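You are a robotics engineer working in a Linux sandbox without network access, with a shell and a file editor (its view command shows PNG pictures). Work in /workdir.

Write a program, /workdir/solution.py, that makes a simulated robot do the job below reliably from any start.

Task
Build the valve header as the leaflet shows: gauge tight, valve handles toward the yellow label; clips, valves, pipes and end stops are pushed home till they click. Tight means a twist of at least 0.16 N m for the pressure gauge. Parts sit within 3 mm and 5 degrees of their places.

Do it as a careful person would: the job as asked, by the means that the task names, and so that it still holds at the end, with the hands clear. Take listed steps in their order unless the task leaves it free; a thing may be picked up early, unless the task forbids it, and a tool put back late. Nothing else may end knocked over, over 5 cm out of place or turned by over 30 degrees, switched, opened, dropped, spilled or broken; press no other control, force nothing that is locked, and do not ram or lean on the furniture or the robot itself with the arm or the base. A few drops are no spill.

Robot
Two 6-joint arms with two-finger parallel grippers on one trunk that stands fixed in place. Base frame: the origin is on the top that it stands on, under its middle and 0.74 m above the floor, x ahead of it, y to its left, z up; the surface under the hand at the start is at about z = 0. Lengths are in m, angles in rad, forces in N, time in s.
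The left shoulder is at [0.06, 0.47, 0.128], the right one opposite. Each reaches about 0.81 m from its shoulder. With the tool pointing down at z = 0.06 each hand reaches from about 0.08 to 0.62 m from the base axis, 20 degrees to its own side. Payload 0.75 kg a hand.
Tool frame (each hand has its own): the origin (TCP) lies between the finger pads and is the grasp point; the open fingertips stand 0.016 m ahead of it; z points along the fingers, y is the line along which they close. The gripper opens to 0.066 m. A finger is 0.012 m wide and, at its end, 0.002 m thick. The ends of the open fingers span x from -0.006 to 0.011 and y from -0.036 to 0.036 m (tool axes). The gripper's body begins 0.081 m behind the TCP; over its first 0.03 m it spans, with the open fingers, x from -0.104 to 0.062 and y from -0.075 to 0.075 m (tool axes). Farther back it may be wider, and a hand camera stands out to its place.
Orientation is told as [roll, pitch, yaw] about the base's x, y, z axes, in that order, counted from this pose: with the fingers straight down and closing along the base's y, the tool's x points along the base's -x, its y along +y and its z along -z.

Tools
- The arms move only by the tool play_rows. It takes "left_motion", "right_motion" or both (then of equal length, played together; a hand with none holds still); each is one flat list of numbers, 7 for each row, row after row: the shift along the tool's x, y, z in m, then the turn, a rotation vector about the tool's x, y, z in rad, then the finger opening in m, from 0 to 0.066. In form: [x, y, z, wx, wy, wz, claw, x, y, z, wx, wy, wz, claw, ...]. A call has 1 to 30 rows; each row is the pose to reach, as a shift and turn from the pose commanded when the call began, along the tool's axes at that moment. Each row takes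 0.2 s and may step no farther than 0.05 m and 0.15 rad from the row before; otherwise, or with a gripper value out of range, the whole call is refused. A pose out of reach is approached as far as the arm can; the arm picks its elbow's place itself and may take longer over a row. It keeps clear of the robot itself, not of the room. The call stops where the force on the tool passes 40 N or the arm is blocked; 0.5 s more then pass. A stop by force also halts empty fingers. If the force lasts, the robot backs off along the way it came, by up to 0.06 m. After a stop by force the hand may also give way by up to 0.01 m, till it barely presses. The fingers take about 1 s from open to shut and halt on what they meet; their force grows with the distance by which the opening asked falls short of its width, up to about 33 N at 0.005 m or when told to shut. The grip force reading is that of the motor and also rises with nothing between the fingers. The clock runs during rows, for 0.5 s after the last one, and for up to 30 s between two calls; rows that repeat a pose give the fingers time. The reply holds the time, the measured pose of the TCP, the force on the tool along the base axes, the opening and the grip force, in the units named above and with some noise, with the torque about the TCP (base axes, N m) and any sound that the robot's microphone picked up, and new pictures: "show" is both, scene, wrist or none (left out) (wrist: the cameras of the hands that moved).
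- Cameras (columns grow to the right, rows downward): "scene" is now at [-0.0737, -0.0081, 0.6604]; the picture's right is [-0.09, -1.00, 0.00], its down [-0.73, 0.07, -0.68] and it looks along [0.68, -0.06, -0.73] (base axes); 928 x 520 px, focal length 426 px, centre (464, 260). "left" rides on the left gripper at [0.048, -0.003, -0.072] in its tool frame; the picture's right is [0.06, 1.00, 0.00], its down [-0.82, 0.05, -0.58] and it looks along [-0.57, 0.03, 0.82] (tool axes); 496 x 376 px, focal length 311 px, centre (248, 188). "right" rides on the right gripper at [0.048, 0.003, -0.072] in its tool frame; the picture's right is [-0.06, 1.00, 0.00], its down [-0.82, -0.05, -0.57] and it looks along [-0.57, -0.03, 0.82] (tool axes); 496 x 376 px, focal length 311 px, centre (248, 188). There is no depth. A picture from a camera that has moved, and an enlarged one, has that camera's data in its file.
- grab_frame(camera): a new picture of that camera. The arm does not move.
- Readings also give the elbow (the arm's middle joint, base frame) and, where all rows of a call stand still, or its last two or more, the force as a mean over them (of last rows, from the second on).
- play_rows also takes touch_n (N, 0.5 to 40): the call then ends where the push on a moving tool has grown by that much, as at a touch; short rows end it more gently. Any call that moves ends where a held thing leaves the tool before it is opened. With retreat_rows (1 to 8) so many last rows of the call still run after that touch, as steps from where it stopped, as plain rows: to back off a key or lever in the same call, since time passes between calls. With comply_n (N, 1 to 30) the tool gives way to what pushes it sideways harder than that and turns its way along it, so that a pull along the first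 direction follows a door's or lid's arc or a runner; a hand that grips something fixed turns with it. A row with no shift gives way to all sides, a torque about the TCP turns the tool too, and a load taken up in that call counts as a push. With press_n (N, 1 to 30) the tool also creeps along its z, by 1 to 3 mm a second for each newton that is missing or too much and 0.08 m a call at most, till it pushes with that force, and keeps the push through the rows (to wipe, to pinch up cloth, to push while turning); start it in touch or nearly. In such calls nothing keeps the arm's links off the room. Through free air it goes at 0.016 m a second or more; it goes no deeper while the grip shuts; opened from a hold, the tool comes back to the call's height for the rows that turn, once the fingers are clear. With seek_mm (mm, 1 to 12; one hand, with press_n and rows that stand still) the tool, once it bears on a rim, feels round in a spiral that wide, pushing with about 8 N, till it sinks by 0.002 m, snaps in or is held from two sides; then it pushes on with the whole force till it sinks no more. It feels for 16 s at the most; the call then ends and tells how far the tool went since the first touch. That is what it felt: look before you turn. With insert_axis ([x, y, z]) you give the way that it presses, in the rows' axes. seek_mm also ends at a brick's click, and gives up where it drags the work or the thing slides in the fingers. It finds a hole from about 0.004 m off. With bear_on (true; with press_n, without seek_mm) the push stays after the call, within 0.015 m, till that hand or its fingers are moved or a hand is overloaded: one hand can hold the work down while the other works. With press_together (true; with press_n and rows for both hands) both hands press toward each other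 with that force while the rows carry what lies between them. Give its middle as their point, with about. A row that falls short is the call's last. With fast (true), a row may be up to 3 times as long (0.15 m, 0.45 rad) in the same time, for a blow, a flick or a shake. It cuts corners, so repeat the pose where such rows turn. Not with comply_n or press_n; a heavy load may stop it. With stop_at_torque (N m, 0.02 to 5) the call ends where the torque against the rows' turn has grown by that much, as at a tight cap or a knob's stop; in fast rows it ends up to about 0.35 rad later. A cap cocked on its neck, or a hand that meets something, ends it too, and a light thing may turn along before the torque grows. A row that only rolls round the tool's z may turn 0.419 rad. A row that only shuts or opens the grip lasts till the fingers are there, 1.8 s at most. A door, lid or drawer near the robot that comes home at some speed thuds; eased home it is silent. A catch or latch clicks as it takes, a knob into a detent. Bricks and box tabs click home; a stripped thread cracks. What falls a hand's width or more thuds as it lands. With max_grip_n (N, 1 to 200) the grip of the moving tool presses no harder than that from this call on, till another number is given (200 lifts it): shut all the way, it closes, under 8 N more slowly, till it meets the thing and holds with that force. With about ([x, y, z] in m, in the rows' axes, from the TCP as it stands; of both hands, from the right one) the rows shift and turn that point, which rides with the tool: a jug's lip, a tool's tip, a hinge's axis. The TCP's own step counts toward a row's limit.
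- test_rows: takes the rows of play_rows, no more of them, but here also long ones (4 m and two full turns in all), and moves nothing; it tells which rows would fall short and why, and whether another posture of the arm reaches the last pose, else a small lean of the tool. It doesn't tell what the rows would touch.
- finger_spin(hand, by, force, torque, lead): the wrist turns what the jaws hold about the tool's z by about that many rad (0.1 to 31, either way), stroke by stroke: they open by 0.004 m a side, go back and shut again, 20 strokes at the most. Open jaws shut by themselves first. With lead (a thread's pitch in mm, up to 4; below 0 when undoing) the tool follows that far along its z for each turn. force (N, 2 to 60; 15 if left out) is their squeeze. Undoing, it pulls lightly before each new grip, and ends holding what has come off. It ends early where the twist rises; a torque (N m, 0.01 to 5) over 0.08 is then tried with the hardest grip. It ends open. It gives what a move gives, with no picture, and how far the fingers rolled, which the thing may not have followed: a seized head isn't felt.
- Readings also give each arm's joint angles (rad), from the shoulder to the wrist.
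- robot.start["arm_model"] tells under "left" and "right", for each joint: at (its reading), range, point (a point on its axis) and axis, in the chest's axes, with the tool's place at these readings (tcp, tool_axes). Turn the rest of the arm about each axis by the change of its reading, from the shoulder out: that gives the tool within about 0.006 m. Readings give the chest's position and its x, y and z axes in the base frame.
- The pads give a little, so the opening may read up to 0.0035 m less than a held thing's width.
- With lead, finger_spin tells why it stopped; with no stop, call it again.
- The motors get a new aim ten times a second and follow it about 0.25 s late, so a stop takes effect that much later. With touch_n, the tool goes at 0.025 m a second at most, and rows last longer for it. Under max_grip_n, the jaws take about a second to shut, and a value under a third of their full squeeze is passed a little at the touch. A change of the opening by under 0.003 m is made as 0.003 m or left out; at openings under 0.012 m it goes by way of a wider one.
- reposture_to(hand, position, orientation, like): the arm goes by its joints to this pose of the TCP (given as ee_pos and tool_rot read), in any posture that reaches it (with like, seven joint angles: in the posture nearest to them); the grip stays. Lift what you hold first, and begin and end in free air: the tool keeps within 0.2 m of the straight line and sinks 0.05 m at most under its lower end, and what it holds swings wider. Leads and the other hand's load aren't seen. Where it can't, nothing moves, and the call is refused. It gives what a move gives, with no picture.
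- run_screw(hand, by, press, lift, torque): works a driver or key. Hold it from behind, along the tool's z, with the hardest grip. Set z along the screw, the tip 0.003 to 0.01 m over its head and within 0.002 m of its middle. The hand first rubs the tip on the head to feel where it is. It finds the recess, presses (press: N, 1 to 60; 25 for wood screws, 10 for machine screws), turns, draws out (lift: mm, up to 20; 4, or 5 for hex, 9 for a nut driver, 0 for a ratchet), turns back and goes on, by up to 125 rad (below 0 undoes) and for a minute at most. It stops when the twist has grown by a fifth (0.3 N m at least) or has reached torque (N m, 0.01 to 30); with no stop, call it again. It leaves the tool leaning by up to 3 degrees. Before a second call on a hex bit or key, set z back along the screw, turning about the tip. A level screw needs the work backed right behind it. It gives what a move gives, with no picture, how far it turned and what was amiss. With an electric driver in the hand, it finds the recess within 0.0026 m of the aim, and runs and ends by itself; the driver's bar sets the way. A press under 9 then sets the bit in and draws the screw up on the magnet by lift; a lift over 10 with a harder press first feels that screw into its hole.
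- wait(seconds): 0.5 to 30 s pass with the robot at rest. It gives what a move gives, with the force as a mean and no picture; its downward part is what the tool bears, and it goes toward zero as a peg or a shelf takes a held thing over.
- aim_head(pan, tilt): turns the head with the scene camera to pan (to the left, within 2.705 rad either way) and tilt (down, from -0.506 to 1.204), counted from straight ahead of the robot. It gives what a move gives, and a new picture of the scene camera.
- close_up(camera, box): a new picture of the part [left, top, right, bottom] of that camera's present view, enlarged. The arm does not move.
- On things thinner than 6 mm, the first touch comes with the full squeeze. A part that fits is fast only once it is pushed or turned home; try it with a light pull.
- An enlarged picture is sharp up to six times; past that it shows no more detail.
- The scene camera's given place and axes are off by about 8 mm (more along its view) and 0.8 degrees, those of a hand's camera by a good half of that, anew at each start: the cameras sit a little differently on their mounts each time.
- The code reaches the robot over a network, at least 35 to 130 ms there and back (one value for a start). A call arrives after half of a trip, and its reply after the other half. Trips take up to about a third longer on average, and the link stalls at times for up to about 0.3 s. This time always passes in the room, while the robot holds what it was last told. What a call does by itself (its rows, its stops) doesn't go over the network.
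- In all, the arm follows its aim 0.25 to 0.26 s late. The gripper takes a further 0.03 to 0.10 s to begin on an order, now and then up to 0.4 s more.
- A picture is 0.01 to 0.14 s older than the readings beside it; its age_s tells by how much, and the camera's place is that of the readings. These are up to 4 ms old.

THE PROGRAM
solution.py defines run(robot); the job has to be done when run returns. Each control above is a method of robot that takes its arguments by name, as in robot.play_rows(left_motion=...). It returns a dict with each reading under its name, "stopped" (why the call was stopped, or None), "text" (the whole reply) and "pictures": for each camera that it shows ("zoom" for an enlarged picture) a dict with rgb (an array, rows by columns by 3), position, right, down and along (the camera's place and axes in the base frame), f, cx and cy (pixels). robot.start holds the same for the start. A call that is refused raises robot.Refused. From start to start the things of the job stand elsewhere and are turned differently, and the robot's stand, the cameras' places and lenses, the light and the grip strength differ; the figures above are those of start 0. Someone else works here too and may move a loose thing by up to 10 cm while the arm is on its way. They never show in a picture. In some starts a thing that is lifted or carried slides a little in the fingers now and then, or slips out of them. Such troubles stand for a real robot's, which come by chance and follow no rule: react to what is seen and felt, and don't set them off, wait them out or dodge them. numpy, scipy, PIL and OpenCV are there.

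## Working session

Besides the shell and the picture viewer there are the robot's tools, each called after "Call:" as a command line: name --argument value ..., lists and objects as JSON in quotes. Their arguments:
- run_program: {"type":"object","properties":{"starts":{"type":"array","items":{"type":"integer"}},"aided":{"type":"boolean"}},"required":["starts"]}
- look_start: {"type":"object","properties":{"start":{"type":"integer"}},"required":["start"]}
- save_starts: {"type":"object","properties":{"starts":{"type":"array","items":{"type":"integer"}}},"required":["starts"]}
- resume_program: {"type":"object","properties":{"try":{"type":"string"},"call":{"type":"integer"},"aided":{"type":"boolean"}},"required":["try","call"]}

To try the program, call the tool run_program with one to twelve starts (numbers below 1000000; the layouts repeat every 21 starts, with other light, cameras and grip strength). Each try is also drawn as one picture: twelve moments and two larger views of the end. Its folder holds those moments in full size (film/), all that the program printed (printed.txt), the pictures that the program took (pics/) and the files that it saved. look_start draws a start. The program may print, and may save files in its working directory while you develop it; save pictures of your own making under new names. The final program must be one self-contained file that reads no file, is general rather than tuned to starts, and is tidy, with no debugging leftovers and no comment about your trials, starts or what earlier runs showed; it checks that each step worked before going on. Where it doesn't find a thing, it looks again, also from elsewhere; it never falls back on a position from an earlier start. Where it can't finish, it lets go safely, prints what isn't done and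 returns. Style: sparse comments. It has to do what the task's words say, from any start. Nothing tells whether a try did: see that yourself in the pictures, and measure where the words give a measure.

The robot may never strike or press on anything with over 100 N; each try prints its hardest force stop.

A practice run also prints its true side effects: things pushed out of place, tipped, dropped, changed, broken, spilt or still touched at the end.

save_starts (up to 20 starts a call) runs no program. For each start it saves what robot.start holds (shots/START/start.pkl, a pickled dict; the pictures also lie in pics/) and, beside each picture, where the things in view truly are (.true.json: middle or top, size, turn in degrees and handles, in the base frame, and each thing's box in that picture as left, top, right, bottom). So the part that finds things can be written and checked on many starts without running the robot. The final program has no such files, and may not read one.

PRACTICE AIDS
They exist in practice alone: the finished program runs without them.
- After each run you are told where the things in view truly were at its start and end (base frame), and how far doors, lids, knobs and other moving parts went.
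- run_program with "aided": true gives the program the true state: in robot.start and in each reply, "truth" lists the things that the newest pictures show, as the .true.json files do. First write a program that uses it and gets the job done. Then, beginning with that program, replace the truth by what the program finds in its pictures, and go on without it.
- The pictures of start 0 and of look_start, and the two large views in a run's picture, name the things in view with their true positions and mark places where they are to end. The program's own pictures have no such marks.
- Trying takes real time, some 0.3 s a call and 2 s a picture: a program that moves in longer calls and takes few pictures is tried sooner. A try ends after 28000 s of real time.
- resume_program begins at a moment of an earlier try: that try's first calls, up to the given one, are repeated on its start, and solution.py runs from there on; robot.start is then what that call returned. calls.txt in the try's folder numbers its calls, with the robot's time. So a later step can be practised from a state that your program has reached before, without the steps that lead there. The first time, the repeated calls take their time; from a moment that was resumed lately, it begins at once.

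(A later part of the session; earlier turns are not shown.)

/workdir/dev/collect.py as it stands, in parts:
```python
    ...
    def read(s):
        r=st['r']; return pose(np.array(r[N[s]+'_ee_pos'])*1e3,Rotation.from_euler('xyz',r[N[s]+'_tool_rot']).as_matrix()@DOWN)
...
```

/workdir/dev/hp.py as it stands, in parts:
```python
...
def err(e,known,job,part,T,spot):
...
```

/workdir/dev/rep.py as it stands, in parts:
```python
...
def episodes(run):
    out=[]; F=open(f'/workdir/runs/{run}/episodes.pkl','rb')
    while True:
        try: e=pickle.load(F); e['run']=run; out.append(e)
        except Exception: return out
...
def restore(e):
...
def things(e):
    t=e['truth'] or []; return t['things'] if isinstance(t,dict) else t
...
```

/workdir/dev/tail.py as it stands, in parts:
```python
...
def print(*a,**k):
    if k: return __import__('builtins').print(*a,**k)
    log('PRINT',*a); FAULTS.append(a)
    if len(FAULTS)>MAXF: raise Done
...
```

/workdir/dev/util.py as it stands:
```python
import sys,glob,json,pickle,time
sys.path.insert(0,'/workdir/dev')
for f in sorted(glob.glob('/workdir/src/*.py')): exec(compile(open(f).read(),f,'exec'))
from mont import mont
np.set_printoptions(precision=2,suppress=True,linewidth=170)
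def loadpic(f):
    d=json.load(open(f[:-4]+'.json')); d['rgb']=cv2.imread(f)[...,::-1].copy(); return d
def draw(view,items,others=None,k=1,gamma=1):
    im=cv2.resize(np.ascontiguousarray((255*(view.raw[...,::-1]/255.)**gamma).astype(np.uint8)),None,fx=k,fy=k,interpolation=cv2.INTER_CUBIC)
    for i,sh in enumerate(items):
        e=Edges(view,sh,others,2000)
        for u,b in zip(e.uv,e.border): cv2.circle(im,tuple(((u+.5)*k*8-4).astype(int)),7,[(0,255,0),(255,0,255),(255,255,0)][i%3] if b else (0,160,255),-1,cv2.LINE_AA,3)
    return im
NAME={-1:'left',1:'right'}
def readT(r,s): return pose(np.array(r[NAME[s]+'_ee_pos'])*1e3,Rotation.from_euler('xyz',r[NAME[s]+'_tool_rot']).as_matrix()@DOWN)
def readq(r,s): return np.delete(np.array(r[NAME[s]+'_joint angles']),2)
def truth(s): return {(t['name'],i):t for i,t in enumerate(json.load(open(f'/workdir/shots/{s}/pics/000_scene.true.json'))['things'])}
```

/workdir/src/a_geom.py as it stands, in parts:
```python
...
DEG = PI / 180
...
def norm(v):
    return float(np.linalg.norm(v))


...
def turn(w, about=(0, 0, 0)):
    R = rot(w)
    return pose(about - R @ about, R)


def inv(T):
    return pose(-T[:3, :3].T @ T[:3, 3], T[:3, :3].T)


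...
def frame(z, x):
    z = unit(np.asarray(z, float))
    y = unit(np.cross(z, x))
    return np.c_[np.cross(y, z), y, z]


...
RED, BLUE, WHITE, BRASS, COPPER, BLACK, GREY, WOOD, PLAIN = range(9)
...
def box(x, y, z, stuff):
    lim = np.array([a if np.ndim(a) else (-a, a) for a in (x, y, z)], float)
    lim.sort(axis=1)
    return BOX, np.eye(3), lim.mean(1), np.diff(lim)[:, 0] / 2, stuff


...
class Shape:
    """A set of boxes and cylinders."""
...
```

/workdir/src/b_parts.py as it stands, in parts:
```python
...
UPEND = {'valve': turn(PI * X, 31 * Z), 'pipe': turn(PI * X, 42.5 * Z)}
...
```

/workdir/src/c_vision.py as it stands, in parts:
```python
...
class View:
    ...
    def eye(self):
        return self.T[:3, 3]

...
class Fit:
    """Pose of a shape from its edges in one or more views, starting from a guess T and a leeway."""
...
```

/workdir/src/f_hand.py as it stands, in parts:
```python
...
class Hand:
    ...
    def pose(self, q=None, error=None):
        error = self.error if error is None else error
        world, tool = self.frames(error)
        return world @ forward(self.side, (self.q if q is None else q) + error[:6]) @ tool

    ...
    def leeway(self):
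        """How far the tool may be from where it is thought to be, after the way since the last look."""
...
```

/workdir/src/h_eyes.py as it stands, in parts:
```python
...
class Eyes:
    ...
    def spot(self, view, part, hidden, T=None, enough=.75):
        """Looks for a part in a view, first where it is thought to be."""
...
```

```bash
cd /workdir; cat > /tmp/t4.py <<'E'
exec(open('/workdir/dev/rep.py').read())
V=[]
for run in ['039_start45','039_start46','039_start51','039_start47','039_start50','039_start48','039_start44','037_start49','037_start60','037_start51']:
    seen=set(); es=episodes(run)
    for i,e in enumerate(es):
        if e['name']=='spot':
            job,a,k=restore(e)
            if a[1].kind!='clip' or a[4]>.5 or a[3][2,2]<.995: continue
            key=(a[1].name,e['n']//200,round(a[0].T[2,2],1))
            if key in seen: continue
            seen.add(key)
            sc,T=job.eyes.spot(*a)
            if sc<.4: continue
            V.append([a[0],pose(T[:3,3],frame(Z,T[:3,0])),a[2],run,e['n']])
print(len(V))
def model(wb,wl,h,c,lo,xo,xi,xb):
    s=[box((xi*a,xo*a),wl,(0,lo),GREY) for a in (-1,1)]
    s+=[box(xb,wb,(lo,h-c),GREY),box(xb-c,wb-c,(h-c-.5,h),GREY)]
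    return Shape(s)
def ev(p,update=False):
    sh=model(*p); out=[]; z=[]
    for it in V:
        v,T,hid,run,n=it
        f=Fit([v],sh,T,leeway([2,2,2],[.6,.6,2]),hid,(0,0,12),search=update,tries=200)
        out.append(f.score); z.append(f.T[2,3]-(14 if f.T[2,3]>7 else 0))
        if update: it[1]=pose(f.T[:3,3],frame(Z,f.T[:3,0]))
    return np.mean(out),np.mean(z)
p=np.array([9.9,9.9,18.9,.5,13,22.8,20.3,22.8]); best=ev(p,True); print(best)
for step in (.4,.25,.15):
    for i in range(8):
        for s in (1,-1):
            moved=False
            while True:
                q=p.copy(); q[i]+=s*step
                if q[3]<.05 or abs(q[5]-22.85)>.35: break
                r=ev(q)
                if r[0]>best[0]+.0005: p,best,moved=q,r,True
                else: break
            if moved: break
    best=ev(p,True); best=ev(p); print(p,best,flush=True)
E
time python3 /tmp/t4.py
```

```text
24
(np.float64(0.32972283415498066), np.float64(-0.8623776676441134))
[ 9.9 10.3 18.9  0.1 13.4 22.8 19.9 22.8] (np.float64(0.38599950003984923), np.float64(-1.8352663285835888))
[ 9.9  10.3  18.9   0.1  13.15 23.05 20.15 22.8 ] (np.float64(0.39139518528886424), np.float64(-2.0068645032160535))
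[ 9.9  10.15 18.9   0.1  13.15 23.05 20.15 22.8 ] (np.float64(0.39246331547052166), np.float64(-1.9519504138345358))
real	0m34.270s
user	0m33.368s
sys	0m0.748s
```

```bash
cd /workdir; for k in header gauge valve pipe stop; do echo $k; V=1 python3 dev/hp.py $k 037 039 | cut -c5-110 | tail -24; done
```

```text
header
start44 76 header right [ 1.1 -0.8  2.3] tilt 0.9 true 0 cam [-0.   0.2 -1. ]
start44 82 header right [ 0.9 -1.   0.9] tilt 0.5 true 1 cam [ 0.   0.2 -1. ]
start49 54 header left [ 0.1 -0.5 -0. ] tilt 0.2 true 0 cam [ 0.1 -0.1 -1. ]
start51 52 header left [-0.5 -0.1 -0.2] tilt 0.4 true 1 cam [ 0.2 -0.1 -1. ]
start52 69 header left [ 0.2 -0.5 -0.3] tilt 0.5 true 1 cam [-0.   0.2 -1. ]
start60 51 header right [0.5 0.1 1.4] tilt 0.8 true 1 cam [ 0.   0.3 -1. ]
start44 47 header right [-1.9  0.3  2. ] tilt 0.4 true 0 cam [1.  0.2 0.1]
start45 70 header right [0.5 0.1 0.3] tilt 0.6 true 1 cam [-0.  -0.2 -1. ]
start46 48 header right [-0.8  0.2  1.6] tilt 0.3 true 1 cam [1.  0.2 0. ]
start47 48 header left [-0.2  0.2  0.9] tilt 0.8 true 1 cam [ 0.3 -0.9 -0.2]
start48 68 header right [-0.2  0.5 -0.3] tilt 0.3 true 1 cam [ 0.   0.8 -0.6]
start50 50 header left [-0.5  0.  -0. ] tilt 0.2 true 0 cam [ 0.1 -0.1 -1. ]
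start51 63 header left [-0.8 -0.2 -0.1] tilt 0.3 true 0 cam [ 0.2 -0.1 -1. ]
start52 126 header right [ 249.2 -385.6   -8.2] tilt 0.4 true 1 cam [ 0.1  0.4 -0.9]
ean [ 17.7  -27.68   0.02] rms [ 66.6  103.07   2.44] >1.5: 2
gauge
start49 198 gauge left [-2.5  1.2  0.6] tilt 1.0 true 0 cam [-0.6 -0.  -0.8]
start60 141 gauge left [ 0.4  0.4 -0.9] tilt 2.9 true 4 cam [ 0.4 -0.3 -0.8]
start44 190 gauge left [-0.2  0.1 -2.8] tilt 2.2 true 1 cam [ 0.2 -0.  -1. ]
start44 228 gauge left [ 0.7  0.  -4. ] tilt 0.4 true 0 cam [ 0. -0. -1.]
start45 569 gauge left [ 2.2  1.3 -4.9] tilt 0.2 true 2 cam [ 0.2 -0.  -1. ]
start48 205 gauge left [-1.6  1.2  0.8] tilt 0.1 true 5 cam [1.  0.1 0. ]
start50 235 gauge left [ 3.2  0.5 -5.2] tilt 0.1 true 1 cam [ 0.2 -0.  -1. ]
an [ 0.32  0.66 -2.34] rms [1.87 0.83 3.31] >1.5: 4
valve
start49 332 blue valve right [-0.8 -0.8  0.5] tilt 0.0 true 0 cam [ 0.   0.2 -1. ]
start49 386 white valve right [-0.5  1.   0.1] tilt 0.1 true 0 cam [-0.   0.1 -1. ]
start49 459 red valve right [-0.4 -0.1 -1. ] tilt 1.5 true 3 cam [-0.1 -0.1 -1. ]
start60 282 blue valve right [-0.2  0.8 -0.5] tilt 0.9 true 1 cam [-0.  0. -1.]
start60 335 white valve right [-1.4  0.1  1.2] tilt 1.9 true 2 cam [-0.1 -0.2 -1. ]
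start60 389 red valve right [-1.  -1.2  0.4] tilt 0.2 true 0 cam [-0.  -0.3 -0.9]
start45 706 blue valve right [-0.7 -0.   0.6] tilt 0.4 true 0 cam [-0.1 -0.2 -1. ]
start45 778 white valve right [-0.4 -0.9  0.4] tilt 0.4 true 0 cam [-0.  -0.3 -0.9]
start45 843 red valve right [-1.3 -0.3  0.7] tilt 0.2 true 0 cam [-0.1 -0.6 -0.8]
start48 341 blue valve right [-0.9 -0.1  0.8] tilt 0.2 true 1 cam [-0.1 -0.2 -1. ]
start48 391 white valve right [-0.1 -1.4 -0.5] tilt 0.4 true 0 cam [-0.  -0.3 -0.9]
start48 425 red valve right [0.  0.5 1. ] tilt 0.7 true 1 cam [-0.1  0.1 -1. ]
start50 369 blue valve left [-1.  -0.6 -0.6] tilt 0.7 true 1 cam [-0. -0. -1.]
start50 441 white valve right [-1.4 -0.6 -0.5] tilt 0.1 true 2 cam [-0.  -0.1 -1. ]
start50 497 red valve right [-1.5  0.1 -0.9] tilt 1.3 true 1 cam [-0.1 -0.2 -1. ]
ean [-0.77 -0.25  0.11] rms [0.9  0.72 0.7 ] >1.5: 2
pipe
start49 494 red pipe left [-0.1  0.8 -1. ] tilt 1.9 true 1 cam [-0.  -0.1 -1. ]
start49 523 white pipe left [ 0.1  0.9 -0.1] tilt 0.5 true 1 cam [-0.1  0.  -1. ]
start49 562 blue pipe left [-0.7 -0.4 -1.4] tilt 0.1 true 0 cam [-0.1  0.3 -0.9]
start60 418 red pipe left [-0.8  0.4 -0.5] tilt 3.5 true 3 cam [ 0.1 -0.3 -0.9]
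start60 452 white pipe left [-0.6  2.6  0. ] tilt 1.2 true 1 cam [-0.  -0.1 -1. ]
start60 486 blue pipe left [-0.5 -0.7  0.7] tilt 0.8 true 0 cam [-0.1  0.1 -1. ]
start45 886 red pipe left [ 1.3 -0.1 -0.7] tilt 0.3 true 0 cam [ 0.2 -0.3 -0.9]
start45 941 white pipe left [-0.1  1.6 -0.3] tilt 3.3 true 1 cam [ 0.  -0.3 -1. ]
start45 960 white pipe left [-0.9  9.3  0. ] tilt 1.4 true 8 cam [ 0.  -0.4 -0.9]
start48 462 red pipe left [-0.5  0.2  0.4] tilt 0.3 true 0 cam [ 0.2 -0.3 -0.9]
start48 495 white pipe left [ 1.1  2.9 -2. ] tilt 0.8 true 2 cam [ 0.  -0.3 -0.9]
start48 524 white pipe left [ 0.5  7.  -1.7] tilt 0.7 true 10 cam [ 0.1 -0.5 -0.9]
start48 562 blue pipe left [ 0.5 -0.  -0.2] tilt 0.5 true 0 cam [-0.  -0.1 -1. ]
start50 525 red pipe left [ 0.2 10.4 -2.4] tilt 5.8 true 7 cam [-0.  -0.2 -1. ]
start50 560 white pipe left [ 0.5 -0.6  0.2] tilt 0.5 true 1 cam [-0.1  0.1 -1. ]
ean [ 0.01  2.29 -0.61] rms [0.66 4.18 1.08] >1.5: 6
stop
start49 591 red stop right [-0.4  0.1 -0.2] tilt 0.3 true 1 cam [-0.2  0.8 -0.6]
start49 619 white stop left [-1.5 -1.1  0.8] tilt 3.1 true 2 cam [-0. -0. -1.]
start49 654 blue stop right [ 1.3 -0.5 -0.4] tilt 1.2 true 3 cam [-0.  0. -1.]
start60 522 red stop right [-0.4  0.4  0.2] tilt 0.2 true 0 cam [ 0.6  0.5 -0.6]
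start60 584 blue stop right [-1.  -0.7  0.2] tilt 0.3 true 1 cam [-0.   0.1 -1. ]
start45 1027 red stop right [0.1 0.6 0.4] tilt 0.2 true 1 cam [ 0.6  0.5 -0.7]
start48 596 red stop right [-0.5 -0.1  1. ] tilt 1.6 true 11 cam [-0.3 -0.1 -0.9]
start48 602 red stop right [-0.7 -0.2  0.8] tilt 0.3 true 13 cam [-0.3 -0.1 -1. ]
start48 671 blue stop right [ 0.2 -1.1  0.7] tilt 0.9 true 1 cam [-0.  0. -1.]
start50 624 red stop right [-0.   0.7  1.2] tilt 0.8 true 1 cam [-0.  0. -1.]
start50 654 white stop left [1.4 0.4 4.6] tilt 14.7 true 25 cam [ 0.  -0.1 -1. ]
start50 680 white stop left [-1.3  4.3  8. ] tilt 2.0 true 42 cam [-0.  -0.1 -1. ]
start50 722 white stop left [-1.6 -0.1  0.8] tilt 0.5 true 1 cam [ 0.8 -0.5  0.3]
ean [-0.33  0.21  1.39] rms [0.97 1.33 2.64] >1.5: 3
```

```bash
cd /workdir/runs; python3 ../dev/mont.py ../view/m.jpg 4 .75 039_start45/o0960_held{A,B}0.jpg 039_start48/o0524_held{A,B}0.jpg 039_start50/o0525_held{A,B}0.jpg 039_start50/o0654_held{A,B}0.jpg 039_start50/o0680_held{A,B}0.jpg 039_start48/o0602_held{A,B}0.jpg
```

```text
(no output)
```

View /workdir/view/m.jpg

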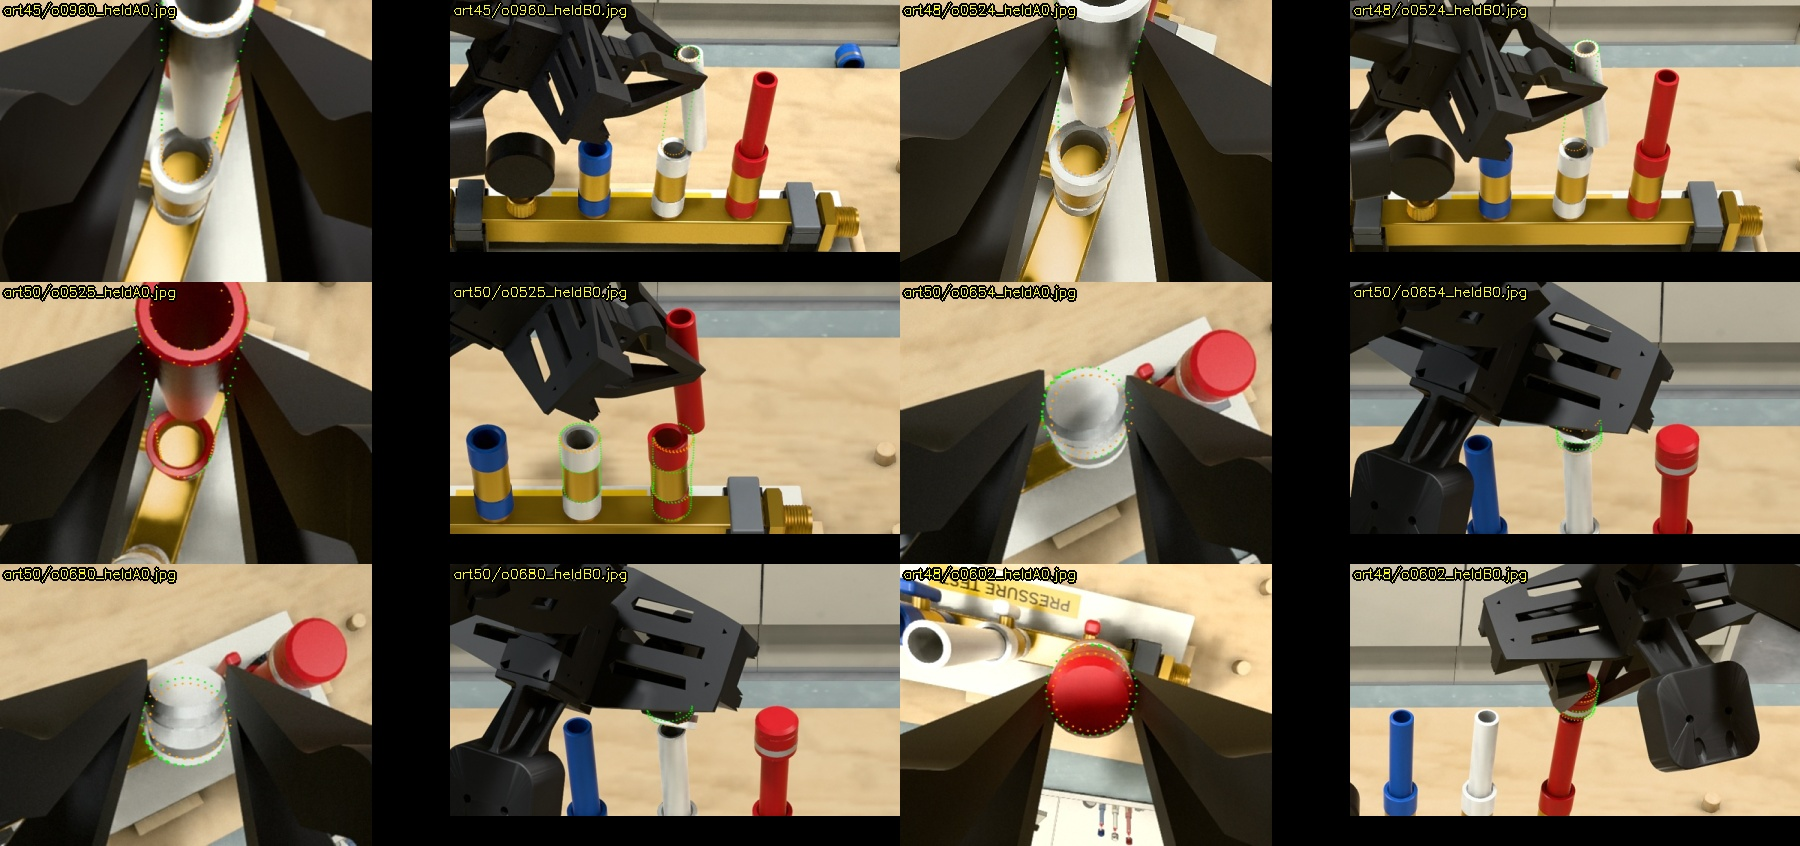

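```bash
cd /workdir; awk -F'[][]' '$2>=640 && $2<=690' runs/039_start50/log.txt | grep -v "fits\|  locate" | cut -c1-170; W=150 dev/S 039_start50 400 | awk -F'[][]' '$2>=690' | head -50
```

```text
[640]     slide [-1.7 -1.2  0.8][-0.   0.2 -0.2] F [-2.9 -1.3  0.3] load 0.0
[642]   spot white stop 0.75 [ 0.3 -3.   1. ][-14.2  -0.2   0.7]
[643]     slide [ 4.3  5.  12.5][ 0.6 -0.6  1.2] F [-8.7  0.8 23.2] load 0.0
[644]     slide [ 4.5  4.8 12.1][ 0.5 -0.7  1.4] F [-10.2   1.9  26.1] load 0.0
[645]     jaws 0 -> 23.0 33.3
[646]     slide [-0.6 -1.2 -5. ][ 0.2  0.1 -0.2] F [ 4.   1.1 -2.1] load 0.1
[647]   grip 0.28 w23.0 [-4.9 -4.7 10.5][5.8 0.6 3.2] true[396. 389.  41.] -124.0 0
[647]  put True [426.4  13.5 187. ] z [ 4.2 -3.4 -8.4] 0s
[650]   grip 0.23 w22.4 [  0.1   4.6 -12.7][-4.1 -4.4 -1.9] true[418.  24. 241.] -45.0 31
[652]     slide [0.7 0.1 0.9][-0.2 -0.3 -0.1] F [ 3.1 -3.6  0.7] load 0.1
[654]   held 0.29 off [-2.  -1.4  2.8] tilt [2.8 1.9] yaw -0.4 dgrip [-1.8  1.9 -2.8][-2.  -1.9 -2.1] true[427.  25. 221.] -42.0 25
[655]     slide [-1.1  0.7 -0.4][0.3 0.2 0.2] F [-5.   7.2 -4.8] load 0.1
[657]   held 0.39 off [-0.6  1.  -1.5] tilt [-0.  -0.6] yaw -0.3 dgrip [-0.2 -0.3  0. ][ 0.3 -0.1  0.4] true[428.  27. 217.] -40.0 22
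[658]     slide [ 0.8 -0.7  0.9][-0.2 -0.4 -0. ] F [ 6.1 -9.6  3.2] load 0.1
[659]     slide [1.4 0.5 6.5][-0.5 -0.7 -0.1] F [-2.7  5.9 -1.6] load 0.1
[660]     seek 1.3 [0.6 0.8 5.4][-0.7 -0.4  0.2] F [ 1.  -0.9  2.2]
[661]     seek 2.4 [0.7 1.  5.4][-0.7 -0.7  0.2] F [0.5 1.4 0.9]
[662]     seek 3.5 [0.  0.8 5.6][-0.5 -0.7  0.5] F [ 2.1 -3.8  3.7]
[663]     slide [-0.5  0.5 -0.5][ 0.1  0.2 -0.1] F [-1.7  3.6 -2.4] load 0.1
[664]   grip 0.31 w22.2 [ 1.   0.1 -3.3][-3.3 -2.6 -0.7] true[428.  27. 221.] -41.0 25
[665]     slide [-0.2 -0.1 -1.9][0.2 0.1 0. ] F [-1.4  2.4 -2.5] load 0.1
[667]   held 0.28 off [ 0.  -1.3 -0.2] tilt [ 0.5 -0.2] yaw -0.9 dgrip [ 0.   0.  -0.3][ 0.1 -0.4 -0. ] true[429.  24. 214.] -39.0 23
[668]     slide [-0.  -1.3  1. ][-0.2 -0.1 -0.3] F [ 2.5 -4.   0. ] load 0.1
[669]     slide [ 1.7 -1.7  8.2][-0.6 -0.9 -0.3] F [ 3.6 -3.7  3.7] load 0.1
[670]     seek 1.3 [ 1.1 -0.1  7.1][-0.6 -0.9  0.2] F [-1.4  3.8 -0.8]
[671]     seek 2.4 [-0.1  1.5  7.4][-0.8 -0.8  0.3] F [ 0.8 -0.3 -0.2]
[672]     seek 3.5 [0.4 1.2 7.4][-0.6 -0.8  0.4] F [ 1.1 -1.8  3.2]
[673]     slide [ 0.8 -1.2  2.2][-0.3 -0.4 -0.1] F [ 4.  -6.4  3.9] load 0.1
[674]   grip 0.26 w22.2 [ 2.1 -4.   3.4][8.3 5.9 6. ] true[430.  26. 221.] -40.0 36
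[675]     slide [2.5 0.9 1.5][ 0.  -0.1  0.3] F [ 4.2 -5.9  3.1] load 0.1
[677]   held 0.27 off [ 2.6 -1.4  2.9] tilt [ 1.8 -0. ] yaw 0.1 dgrip [-0.1  1.  -0.4][-0.  -1.7 -1. ] true[427.  26. 220.] -50.0 44
[678]     slide [-1.   0.6  3.8][-0.5 -0.1 -0.2] F [-1.8  2.6 -1.7] load 0.1
[680]   held 0.34 off [-5.   2.6  3.5] tilt [0.9 0.3] yaw -0.5 dgrip [-3.2 -0.1 -3.8][-0.5 -1.   0. ] true[424.  27. 219.] -49.0 42
[681]     slide [-0.7  0.5  4.1][-0.5 -0.1  0.3] F [-1.2  0.6  1. ] load 0.1
[683]   held 0.33 off [ 4.3 -2.1  2.1] tilt [-1.5  0.9] yaw -0.5 dgrip [ 3.2 -0.4  4. ][0.1 1.3 0.5] true[428.  25. 219.] -48.0 41
[684]     slide [ 1.  -0.9  6. ][-0.3 -0.6 -0.3] F [-1.1  2.8  2.1] load 0.1
[685]     slide [ 1.4 -2.5 17.3][-1.9 -1.7 -0.1] F [-2.2  1.1  6.9] load 0.1
[686]     seek 1.3 [ 0.8 -1.2 16.3][-1.7 -1.5 -0.1] F [0.5 1.1 8.3]
[687]     seek 2.4 [ 0.4 -1.  16.2][-1.7 -1.8 -0.2] F [ 3.5 -4.8 11.5]
[688]     seek 3.5 [ 0.4 -0.9 15.8][-1.8 -1.7  0.1] F [1.8 0.  6.8]
[689]     slide [-0.  -0.5 -1.8][ 0.1 -0.1 -0.3] F [ 3.9 -4.1  3.2] load 0.1
[690]   grip 0.20 w22.0 [0. 0. 0.][-0.  0. -0.] true[425.  25. 220.] -54.0 50
[690] PRINT white stop: it does not go in
[690] PRINT white stop: it does not go in
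[691]  put False [420.  320.   13.5] z [ 5.5  2.5 -8. ] 6s
[699] plan white stop left w 24 firm True cost 2.7 z [-3.2 -5.5 -7.7] at [419.2 319.9  22.3] 2s
[703] PRINT white stop: the white stop does not lie as thought
[706] plan white stop left w 24 firm True cost 1.6 z [-1.6 -1.  -9.8] at [427.5 323.6  25.9] 2s
[716]  put True [426.4  13.5 187. ] z [ 8.4 -5.1 -1.9] 0s
[725]     seek 1.3 [-1.4  0.9  1.3][ 0.2 -0.4 -0.1] F [ 0.3 -0.7  0. ]
[735] NOTE seated white stop 0.29 0.45 [ 0.1  0.7 -0.8][ 0.  -0.3 -0. ] true[424.  29. 198.] -46.0 1
[735] SAVED white stop 735 t=1345 real=2129 robot=1862
[735] plan blue stop right w 24 firm True cost 4.1 z [ 5.4 -2.8 -7.9] at [ 590.2 -313.3   24.6] 0s
[738] PRINT blue stop: the blue stop does not lie as thought
[741] plan blue stop right w 24 firm True cost 7.5 z [-0.1  6.4 -7.7] at [ 603.4 -323.3   10.4] 3s
[751]  put True [427.2  68.5 187. ] z [ 1.7  6.  -7.8] 0s
[757] PRINT blue stop: out of reach
[758]  put False [ 580.  -260.    13.5] z [ 3.   4.7 -8.3] 4s
[766] plan blue stop right w 24 firm True cost 4.1 z [ 1.6  6.2 -7.7] at [ 580.5 -258.8   26.2] 0s
[776]  put False [ 580.  -260.    13.5] z [ 1.6  5.5 -8.2] 4s
[784] plan blue stop right w 24 firm True cost 4.1 z [ 1.7  6.2 -7.7] at [ 581.4 -259.7   26.2] 0s
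[795]  put True [427.2  68.5 187. ] z [ 4.2  3.9 -8.2] 3s
[795] PRINT blue stop: out of reach
[796]  put False [ 580.  -260.    13.5] z [ 1.6  5.5 -8.2] 4s
[804] plan blue stop right w 24 firm True cost 4.1 z [ 1.7  6.2 -7.7] at [ 581.9 -260.4   26.2] 0s
[814]  put False [ 580.  -260.    13.5] z [ 1.7  5.3 -8.3] 4s
[822] plan blue stop right w 24 firm True cost 4.1 z [ 1.7  6.2 -7.7] at [ 580.9 -258.5   26.4] 0s
[833]  put False [ 580.  -260.    13.5] z [ 1.5  5.4 -8.3] 4s
[841] plan blue stop right w 24 firm True cost 4.1 z [ 1.7  6.2 -7.7] at [ 580.1 -259.2   26.1] 0s
[851]  put False [ 580.  -260.    13.5] z [ 1.7  5.4 -8.2] 4s
[859] plan blue stop right w 24 firm True cost 4.1 z [ 3.1  5.5 -7.7] at [ 580.3 -259.2   26.9] 0s
[869]  put False [ 580.  -260.    13.5] z [ 2.6  4.6 -8.5] 4s
[877] plan blue stop right w 24 firm True cost 4.1 z [ 1.6  6.1 -7.7] at [ 580.4 -259.8   26. ] 0s
[887]  put False [ 580.  -260.    13.5] z [ 1.6  5.2 -8.4] 3s
[895] plan blue stop right w 24 firm True cost 4.1 z [ 3.2  5.5 -7.7] at [ 579.2 -260.7   26.7] 0s
[905]  put False [ 580.  -260.    13.5] z [ 2.6  4.6 -8.5] 4s
[913] plan blue stop right w 24 firm True cost 4.1 z [ 0.1  6.4 -7.7] at [ 581.2 -259.1   26.1] 0s
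[924]  put False [ 580.  -260.    13.5] z [ 0.3  5.7 -8.2] 4s
[932] plan blue stop right w 24 firm True cost 4.1 z [ 1.7  6.2 -7.7] at [ 581.3 -260.1   28.3] 0s
[942]  put False [ 580.  -260.    13.5] z [ 1.6  5.4 -8.3] 4s
[950] plan blue stop right w 24 firm True cost 4.1 z [ 1.7  6.2 -7.7] at [ 582.4 -259.2   25.9] 0s
[960]  put False [ 580.  -260.    13.5] z [ 1.4  5.3 -8.4] 4s
[968] plan blue stop right w 24 firm True cost 4.1 z [ 0.   6.4 -7.7] at [ 579.4 -260.    26. ] 0s
[978]  put False [ 580.  -260.    13.5] z [ 0.3  5.6 -8.3] 4s
[986] plan blue stop right w 24 firm True cost 4.1 z [ 0.   6.4 -7.7] at [ 579.3 -260.1   26.3] 0s
[996]  put False [ 580.  -260.    13.5] z [ 1.6  5.3 -8.3] 4s
[1004] plan blue stop right w 24 firm True cost 4.1 z [ 3.2  5.5 -7.7] at [ 580.8 -259.4   25.9] 0s
[1015]  put False [ 580.  -260.    13.5] z [ 2.8  4.5 -8.5] 3s
[1023] plan blue stop right w 24 firm True cost 4.1 z [ 0.1  6.4 -7.7] at [ 581.4 -260.7   26.2] 0s
[1034]  put False [ 580.  -260.    13.5] z [ 1.6  5.4 -8.3] 4s
[1042] plan blue stop right w 24 firm True cost 4.1 z [ 1.6  6.1 -7.7] at [ 580.1 -259.7   26.4] 0s
[1052]  put False [ 580.  -260.    13.5] z [ 1.6  5.4 -8.3] 3s
[1060] END t=2134 real=3422 robot=2713
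```

```bash
cd /workdir; awk -F'[][]' '$2>=72 && $2<=135' runs/039_start47/log.txt | grep -v "fits\|  locate" | cut -c1-170; cd runs/039_start47; ls p01[01]*zoom.png
```

```text
[72]   grip 0.25 w44.8 [-0.9  0.2  0.8][ 0.5 -3.1  0.2] true[ 504. -153.   47.] -70.0 0
[72]  put True [426.6 -89.9  58.5] z [-0.1  1.4 -9.9] 0s
[74]   grip 0.38 w44.8 [ 1.9 -0.2 -1.7][0.1 3.1 0. ] true[425. -76.  94.] -90.0 2
[76]     slide [-0.4  0.  -0.2][-0.1  0.1  0.1] F [-4.1 -2.7 -1.5] load 0.1
[78]   held 0.42 off [-0.1  0.8 -0.9] tilt [0.3 0.2] yaw -0.6 dgrip [-0.1  0.   0.1][-0.2 -0.2 -0. ] true[427. -74.  81.] -90.0 1
[79]     slide [ 0.9 -0.5  0.7][-0.  -0.2 -0.1] F [-0.7  0.  -0.3] load 0.1
[80]     slide [0.1 0.7 8.3][0.6 0.  0.2] F [2.3 2.9 7. ] load 0.1
[81]     seek 1.3 [-0.3  1.6  7.5][ 0.6 -0.6 -0.2] F [6.3 5.6 6.2]
[82]     seek 2.4 [-0.8  1.7  7.8][ 0.7 -0.7 -0.1] F [-3.4 -3.3  0.5]
[83]     seek 3.5 [-0.7  0.7  7.5][ 0.7 -0.9  0.1] F [-1.4 -2.3  0.5]
[84]     slide [0.6 0.3 3.1][ 0.4 -0.5 -0.2] F [4.9 4.  2.6] load 0.1
[85]   grip 0.36 w44.8 [ 0.2  0.  -0.3][-0.4  0.7 -0.1] true[427. -73.  89.] -90.0 2
[86]     slide [-2.3  0.2 -0.5][-0.2  0.4  0.1] F [-7.  -6.9 -2.8] load 0.1
[88]   held 0.41 off [-2.1  0.4 -1. ] tilt [0.2 1.3] yaw -0.9 dgrip [ 0.1  0.  -0. ][-0.1  1.  -0.2] true[424. -74.  81.] -90.0 1
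[89]     slide [ 0.8  0.8 -0.5][-0.1 -0.1  0.1] F [1.6 1.8 0.2] load 0.1
[91]   held 0.40 off [ 1.5  2.  -0.4] tilt [-0.7 -1. ] yaw -1.7 dgrip [-0.2 -0.   0.1][-0.  -1.   0.1] true[427. -73.  82.] -90.0 2
[92]     slide [ 0.1 -0.4  0.2][ 0.   0.3 -0. ] F [ 1.   1.2 -0.1] load 0.1
[94]   held 0.41 off [0.2 1.3 0.2] tilt [ 0.3 -0. ] yaw -1.2 dgrip [ 0.  0. -0.][-0. -0. -0.] true[427. -73.  82.] -89.0 1
[95]     slide [0.1 0.4 1.1][ 0.3 -0.1  0. ] F [ 0.4  0.6 -0.4] load 0.1
[96]     slide [-0.2  0.5  9. ][ 0.6 -0.3 -0.1] F [-8.6 -7.8  3.9] load 0.1
[97]     seek 1.3 [-0.5  1.8  7.7][ 0.8 -0.6  0. ] F [ 0.  -0.6  3.8]
[98]     seek 2.4 [-1.   1.3  7.8][ 1.  -0.7 -0.1] F [-5.1 -4.4  2. ]
[99]     seek 3.5 [-1.1  0.9  7.8][ 0.8 -0.8 -0.2] F [0.2 0.2 3.8]
[100]     slide [ 1.   0.  -1.3][-0.1  0.1 -0.2] F [7.8 8.5 0.5] load 0.1
[101]   grip 0.38 w44.8 [ 0.  -0.  -0.2][-0.1 -0.2 -0. ] true[427. -73.  84.] -89.0 2
[102]     slide [ 0.9 -0.2 -0.7][ 0.1 -0.3  0.1] F [8.5 7.5 0.6] load 0.1
[104]   held 0.40 off [ 1.5  0.4 -1.2] tilt [-0.7  0.2] yaw -1.0 dgrip [-0.1 -0.   0.1][ 0.3 -0.1 -0.1] true[428. -75.  81.] -90.0 1
[105]     slide [-0.1  0.9  3.7][ 0.3 -0.2  0.1] F [3.5 3.6 2. ] load 0.1
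[107]   held 0.41 off [0.4 1.6 3.7] tilt [-0.6 -0.5] yaw -1.8 dgrip [ 0.1  0.  -0.1][-0.1  0.1  0.2] true[427. -73.  85.] -90.0 2
[108]     slide [-1.4 -1.4 -0.8][-0.4  0.1 -0.1] F [-5.9 -5.6 -2.1] load 0.1
[110]   held 0.42 off [-1.5  0.1 -1.6] tilt [0.5 0.9] yaw -0.7 dgrip [ 0. -0.  0.][-0.2  0.3 -0.2] true[425. -74.  81.] -89.0 1
[111]     slide [ 0.4  0.3 -0.5][0.1 0.2 0.1] F [6.8 5.9 2.9] load 0.1
[112]     slide [0.  0.1 8.1][ 0.4  0.  -0. ] F [0.9 0.5 6.1] load 0.1
[113]     seek 1.3 [-0.3  1.2  7.3][ 0.6 -0.3 -0.1] F [6.2 6.2 8.2]
[114]     seek 2.4 [-0.9  0.8  7.3][ 0.9 -0.5 -0.2] F [-4.8 -4.4  0.8]
[115]     seek 3.5 [-0.9  0.3  7.3][ 0.9 -0.6 -0.2] F [-0.5 -0.8  3.5]
[116]     slide [ 0.2  0.1 -0.1][-0.  -0.1 -0.1] F [ 1.9  1.5 -1.2] load 0.1
[117]   grip 0.41 w44.8 [ 0.1 -0.  -0.2][-0.   0.4 -0.4] true[426. -74.  86.] -90.0 2
[117] PRINT first clip: it does not go in
[118]  put False [ 500. -380.    0.] z [ 1.1  1.8 -9.8] 1s
[120]   grip 0.40 w44.8 [ 0.1 -0.1  0. ][0.9 0.7 0.8] true[ 502. -364.   28.] -119.0 1
[122]     slide [-0.9  0.7 -1.2][-0.3  0.2 -0.1] F [ 0.9  0.6 -1.4] load 0.1
[123]     slide [1.7 0.9 4.1][ 0.2 -0.6  0.1] F [2.5 1.2 2.5] load 0.1
[124]     bear 0 [-0.4  0.1 -0. ][0.1 0.1 0. ] F [-1.4  0.1 -0.7] 
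[125]     jaws 58.3 -> 58.8 0.1
[126]     slide [0.6 0.7 1.8][ 0.1 -0.2  0.2] F [ 0.5  0.7 -2. ] load 0.0
[126] plan first clip right w 45.0 firm True cost 0.1 z [-0.9 -1.6 -9.8] at [ 501.3 -379.    13.1] 0s
[129]   spot first clip 0.61 [ 0.1  1.9 -0.1][ 0.7  0.  -0. ]
[130]     slide [-0.1  0.1 -0.3][0.2 0.2 0.4] F [-5.  -0.3 -1.9] load 0.0
[132]   spot first clip 0.56 [ 0.3  0.3 -0.1][-0.1  0.2 -0.7]
[133]     slide [ 0.3 -1.  -0.7][-0.2  0.2 -0.2] F [-2.2 -0.2 -1.5] load 0.0
[134]     jaws 0 -> 44.8 31.8
[135]     slide [ 1.7  1.  -0.1][ 0.2 -0.3  0.3] F [ 3.8  1.1 -0.8] load 0.1
p0101_zoom.png
p0103_zoom.png
p0104_zoom.png
p0106_zoom.png
p0107_zoom.png
p0109_zoom.png
p0110_zoom.png
p0117_zoom.png
```

```bash
cd /workdir; awk -F'[][]' '$2>=136 && $2<=205' runs/039_start47/log.txt | grep -v "fits\|  locate" | cut -c1-150 | head -64; cd runs/039_start47; ls p01[3-9]*.png | tr '\n' ' '
```

```text
[136]   grip 0.33 w44.8 [ 1.8 -0.5  2. ][ 0.6  3.  -0.1] true[ 508. -362.   32.] -119.0 0
[136]  put True [426.6 -89.9  58.5] z [ 0.1  1.5 -9.9] 0s
[138]   grip 0.47 w44.8 [-3.4  0.2 -0. ][ -0.5 -11.3  -0.4] true[426. -74.  94.] 90.0 2
[140]     slide [-1.6  0.2  0.4][-0.2  0.2 -0. ] F [-2.3 -1.9 -0.1] load 0.1
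[142]   held 0.37 off [-2.3  0.4 -0.3] tilt [ 0.3 -0. ] yaw -1.1 dgrip [ 0.1 -0.1 -0.1][ 0.2 -0.   0.1] true[425. -73.  84.] 90.0 10
[143]     slide [-0.1 -0.4 -0.4][-0.2 -0.2  0.3] F [-2.5 -1.9 -2. ] load 0.1
[145]   held 0.37 off [-0.2 -0.1  0.4] tilt [0.1 0.2] yaw -0.8 dgrip [-0.  -0.   0.1][0.2 0.  0.1] true[427. -74.  84.] 91.0 9
[146]     slide [-0.7 -0.9  0.3][0.  0.3 0.1] F [-6.7 -5.9 -2.2] load 0.1
[147]     slide [-0.2 -0.3  6.4][ 0.4  0.2 -0.1] F [-3.7 -4.2  5.1] load 0.1
[148]     seek 1.3 [-0.6  0.4  5.8][ 0.6 -0.4  0.1] F [-4.3 -3.7  2.3]
[149]     seek 2.4 [-0.7  0.5  5.7][ 0.6 -0.5 -0.3] F [4.9 2.9 4.8]
[150]     seek 3.5 [-1.3  0.6  5.8][ 0.7 -0.6 -0.4] F [-3.8 -3.5 -0.1]
[151]     slide [0.7 1.1 0.9][ 0.3 -0.  -0.1] F [5.6 4.3 1. ] load 0.1
[152]   grip 0.42 w44.8 [-0.1  0.2 -0.1][ 0.2 -0.1  0. ] true[427. -71.  88.] 90.0 11
[153]     slide [ 0.1 -0.7 -1. ][-0.2 -0.  -0.1] F [2.9 0.1 0.1] load 0.1
[155]   held 0.36 off [-0.4 -0.7 -1.6] tilt [ 0.  -0.1] yaw -1.4 dgrip [ 0. -0. -0.][ 0.1 -0.   0.1] true[427. -74.  83.] 90.0 10
[156]     slide [ 1.2 -0.4  0.6][ 0.1 -0.3  0.1] F [2.3 2.3 0.1] load 0.1
[157]     slide [-0.1  0.5 11.1][ 0.7 -0.4 -0.2] F [-5.5 -5.6  7.1] load 0.1
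[158]     seek 1.3 [0.1 0.1 4.7][ 0.5 -0.4  0. ] F [6.5 4.5 4.9]
[159]     slide [0.  0.1 5.2][ 0.1 -0.  -0.1] F [-1.7 -3.1  2.6] load 0.1
[160]     bear 7.0 [-0.1 -0.3  0. ][ 0.1  0.  -0.2] F [ 6.5  4.  13.4] 
[161]     bear 13.620689655172413 [-0.2 -0.4 -0.1][ 0.2  0.4 -0.5] F [ 3.8  2.4 19. ] 
[162]     bear 21.206896551724135 [-0.1 -1.3 -3.2][-0.2  0.2 -0.2] F [ 3.1  2.  27.7] 
[163]     bear 25.551724137931032 [ 0.  -0.6 -1.2][-0.1  0.1 -0. ] F [ 1.7  0.9 36.8] 
[164]    ! play_rows stopped in row 2 (right hand): the force on the tool passed its limit at 40 N (the readings are from after the []
[164]     bear 27.051724137931032 [-0.1  0.9 -0.5][0.  0.1 0. ] F [-1.9 -1.6 -1.5] 
[165]     bear 0 [-0.2 -0.2  0.1][0.  0.1 0. ] F [-0.1  0.4  0.4] 
[166]     jaws 57.9 -> 57.3 0.0
[167]     slide [ 0.  -1.7 -1. ][-0.3 -0.1 -0.1] F [2.5 2.1 0.3] load 0.0
[172]     slide [-0.1 -2.6  1. ][-0.3  0.1 -0.3] F [-8.  -8.4 -2.9] load 0.0
[173]     slide [0.4 0.  1.5][ 0.  -0.1  0.1] F [9.6 9.7 5.5] load 0.0
[174]     slide [ 0.4 -0.8 10.9][ 0.5 -0.5 -0.1] F [-3.  -3.3  8.5] load 0.0
[175]     bear 7.0 [-0.  -0.1  0.1][-0.  -0.1 -0. ] F [-2.7 -3.3 10.1] 
[176]     bear 15.896551724137932 [-0.1 -0.4  0.1][ 0.1 -0.  -0. ] F [ 5.1  5.4 26.8] 
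[177]     bear 18.10344827586207 [-0.1 -0.3 -0.1][-0.  -0.1 -0.1] F [ 6.6  7.5 31.7] 
[178]     bear 19.689655172413797 [ 0.  -0.   0.1][ 0.1 -0.  -0. ] F [ 0.1 -0.7 29.3] 
[179]    ! play_rows stopped in row 2 (right hand): the force on the tool passed its limit at 40 N (the readings are from after the []
[179]     bear 25.000000000000004 [ 0.1  0.4 -0.3][-0.  -0.   0.1] F [-2.  -1.7  0.9] 
[180]     bear 0 [ 0.1 -0.9  0.2][-0.3  0.   0. ] F [-1.7 -1.2 -0.2] 
[181]     slide [-0.  -0.6 -2.6][-0.4  0.2  0.1] F [ 1.   0.4 -0.7] load 0.0
[182] PRINT first clip: it is not fast
[190]   inspect second clip 4 None (array([601.6, 298.6,  26.1]), array([ 0.,  0., 10.]))
[193]     slide [ 0.1 -1.1  2. ][0.2 0.1 0.2] F [-5.2 -6.7 -2.6] load 0.0
[194]     slide [ 1.5 -1.   2.1][ 0.1 -0.3 -0.3] F [0.9 0.3 1.4] load 0.0
[195]     slide [ 1.6 -1.5 11.9][ 0.5 -0.7 -0. ] F [-3.4 -5.4  8.1] load 0.0
[196]     bear 7.0 [-0.1  0.2 -0.2][ 0.1 -0.1 -0. ] F [ 3.4  4.3 14.9] 
[197]     bear 12.586206896551724 [ 0.  -0.1  0.1][ 0.1 -0.1  0.1] F [-3.9 -5.1 18.2] 
[198]     bear 20.724137931034484 [-0.  -0.3  0.2][ 0.   0.  -0.1] F [-5.3 -7.2 27.1] 
[199]     bear 25.482758620689655 [ 0.  -0.4  0.3][ 0.   0.1 -0. ] F [-7.5 -8.9 36.9] 
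[200]    ! play_rows stopped in row 2 (right hand): the force on the tool passed its limit at 42 N (the readings are from after the []
[200]     bear 26.982758620689655 [-0.1  0.3 -0.4][ 0.   0.1 -0. ] F [-1.8 -2.  -1.4] 
[201]     bear 0 [-0.  -0.   0.1][ 0. -0.  0.] F [-2.3 -1.8 -1.2] 
[202]     slide [-0.4 -0.4 -1.7][-0.2  0.2  0.1] F [ 0.5  0.1 -1. ] load 0.0
[203] PRINT first clip: it is not fast
p0131_right.png p0132_zoom.png p0136_zoom.png p0138_zoom.png p0139_right.png p0141_zoom.png p0142_zoom.png p0144_zoom.png p0145_zoom.png p0152_zoom.png p0154_zoom.png p0155_zoom.png p0171_right.png p0185_zoom.png p0186_zoom.png p0187_zoom.png p0188_zoom.png p0189_zoom.png p0190_zoom.png p0192_right.png 
```

```bash
cd /workdir; cat > dev/chain.py <<'E'
exec(open('/workdir/dev/hp.py').read().split("if __name__")[0])
def chain(runs,kinds,verbose):
    rows=[]
    for run in runs:
        known={}; grip=None; cnt=0; tot={}
        for e in episodes(run):
            for t in things(e):
                if 'clip' not in t['name']: known[t['name']]=t
            if e['name'] in('spot','survey'): grip=None; cnt=0
            if e['name'] not in('held_pose','check_grip'): continue
            L=pickle.loads(e['head'])[0]; held=[h['held'] for h in L['hands'] if h['held']][0]
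            if held.split()[-1] not in kinds: continue
            cnt+=1
            if cnt==1: tot[held]=tot.get(held,0)+1
            if cnt>7 or tot[held]>3: continue
            job,a,k=restore(e); hand=a[0]; part=hand.held
            if grip is not None:
                tw=[turn(x*DEG*Z)@A for x in range(0,360,3) for A in [np.eye(4)]+[UPEND['pipe']]*(part.kind=='pipe')] if part.round else part.twins
                hand.grip=max((A@grip for A in tw),key=lambda G:np.trace(G[:3,:3].T@hand.grip[:3,:3]))
            if hasattr(job.eyes,'sway'): pass
            try: r=getattr(job.eyes,e['name'])(*a,**k)
            except Out: continue
            grip=hand.grip
            T=r[0] if e['name']=='held_pose' else hand.pose()@inv(hand.grip)
            try: x=err(e,known,job,part,T,a[1] if len(a)>1 else T[:3,3])
            except Exception: x=None
            if x is None or norm(x[0])>40: continue
            dt=x[1]-min(x[2],180-x[2])
            rows.append((e['name']=='held_pose',*x[0],dt))
            if verbose>1 or verbose and (abs(dt)>3.5 or e['name']=='held_pose' and norm(x[0][:2])>2): print(run[2:],e['n'],held,cnt,e['name'][:4],x[0].round(1),'tilt %.1f true %d'%x[1:],'sc %.2f'%(r[1] if e['name']=='held_pose' else r),flush=True)
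    R=np.array(rows); H=R[R[:,0]>0]
    print(kinds,len(R),'tilt err rms %.1f med %.1f >3.5: %d'%(np.sqrt((R[:,4]**2).mean()),np.median(abs(R[:,4])),(abs(R[:,4])>3.5).sum()),'| held',len(H),'xy med %.2f >2: %d'%(np.median(np.linalg.norm(H[:,1:3],axis=1)),(np.linalg.norm(H[:,1:3],axis=1)>2).sum()),'mean',np.median(H[:,1:4],0))
if __name__=='__main__':
    runs=sorted(os.path.basename(d) for p in sys.argv[2:] for d in glob.glob('/workdir/runs/'+p+'*') if 'start52' not in d)
    for k in sys.argv[1].split(','): chain(runs,[k],int(os.environ.get('V',0)))
E
(time python3 dev/chain.py clip,stop,pipe 037 039 > /tmp/c1.txt) 2>&1 | grep real & (python3 dev/chain.py valve,gauge,header 037 039 > /tmp/c2.txt); wait; cat /tmp/c1.txt /tmp/c2.txt
```

```text
real	1m2.172s
['clip'] 147 tilt err rms 5.2 med 2.4 >3.5: 38 | held 73 xy med 1.03 >2: 11 mean [-0.08  0.18 -0.27]
['stop'] 66 tilt err rms 7.0 med 1.3 >3.5: 18 | held 28 xy med 1.11 >2: 4 mean [-0.04 -0.11  0.71]
['pipe'] 73 tilt err rms 2.2 med 0.6 >3.5: 4 | held 41 xy med 1.07 >2: 9 mean [ 0.44  0.39 -0.43]
['valve'] 100 tilt err rms 0.8 med 0.4 >3.5: 1 | held 34 xy med 1.03 >2: 1 mean [-0.59 -0.06  0.24]
['gauge'] 32 tilt err rms 3.3 med 0.9 >3.5: 9 | held 12 xy med 0.75 >2: 2 mean [ 0.39  0.57 -0.99]
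['header'] 61 tilt err rms 1.1 med 0.6 >3.5: 1 | held 30 xy med 0.75 >2: 0 mean [-0.4   0.02  0.36]
```

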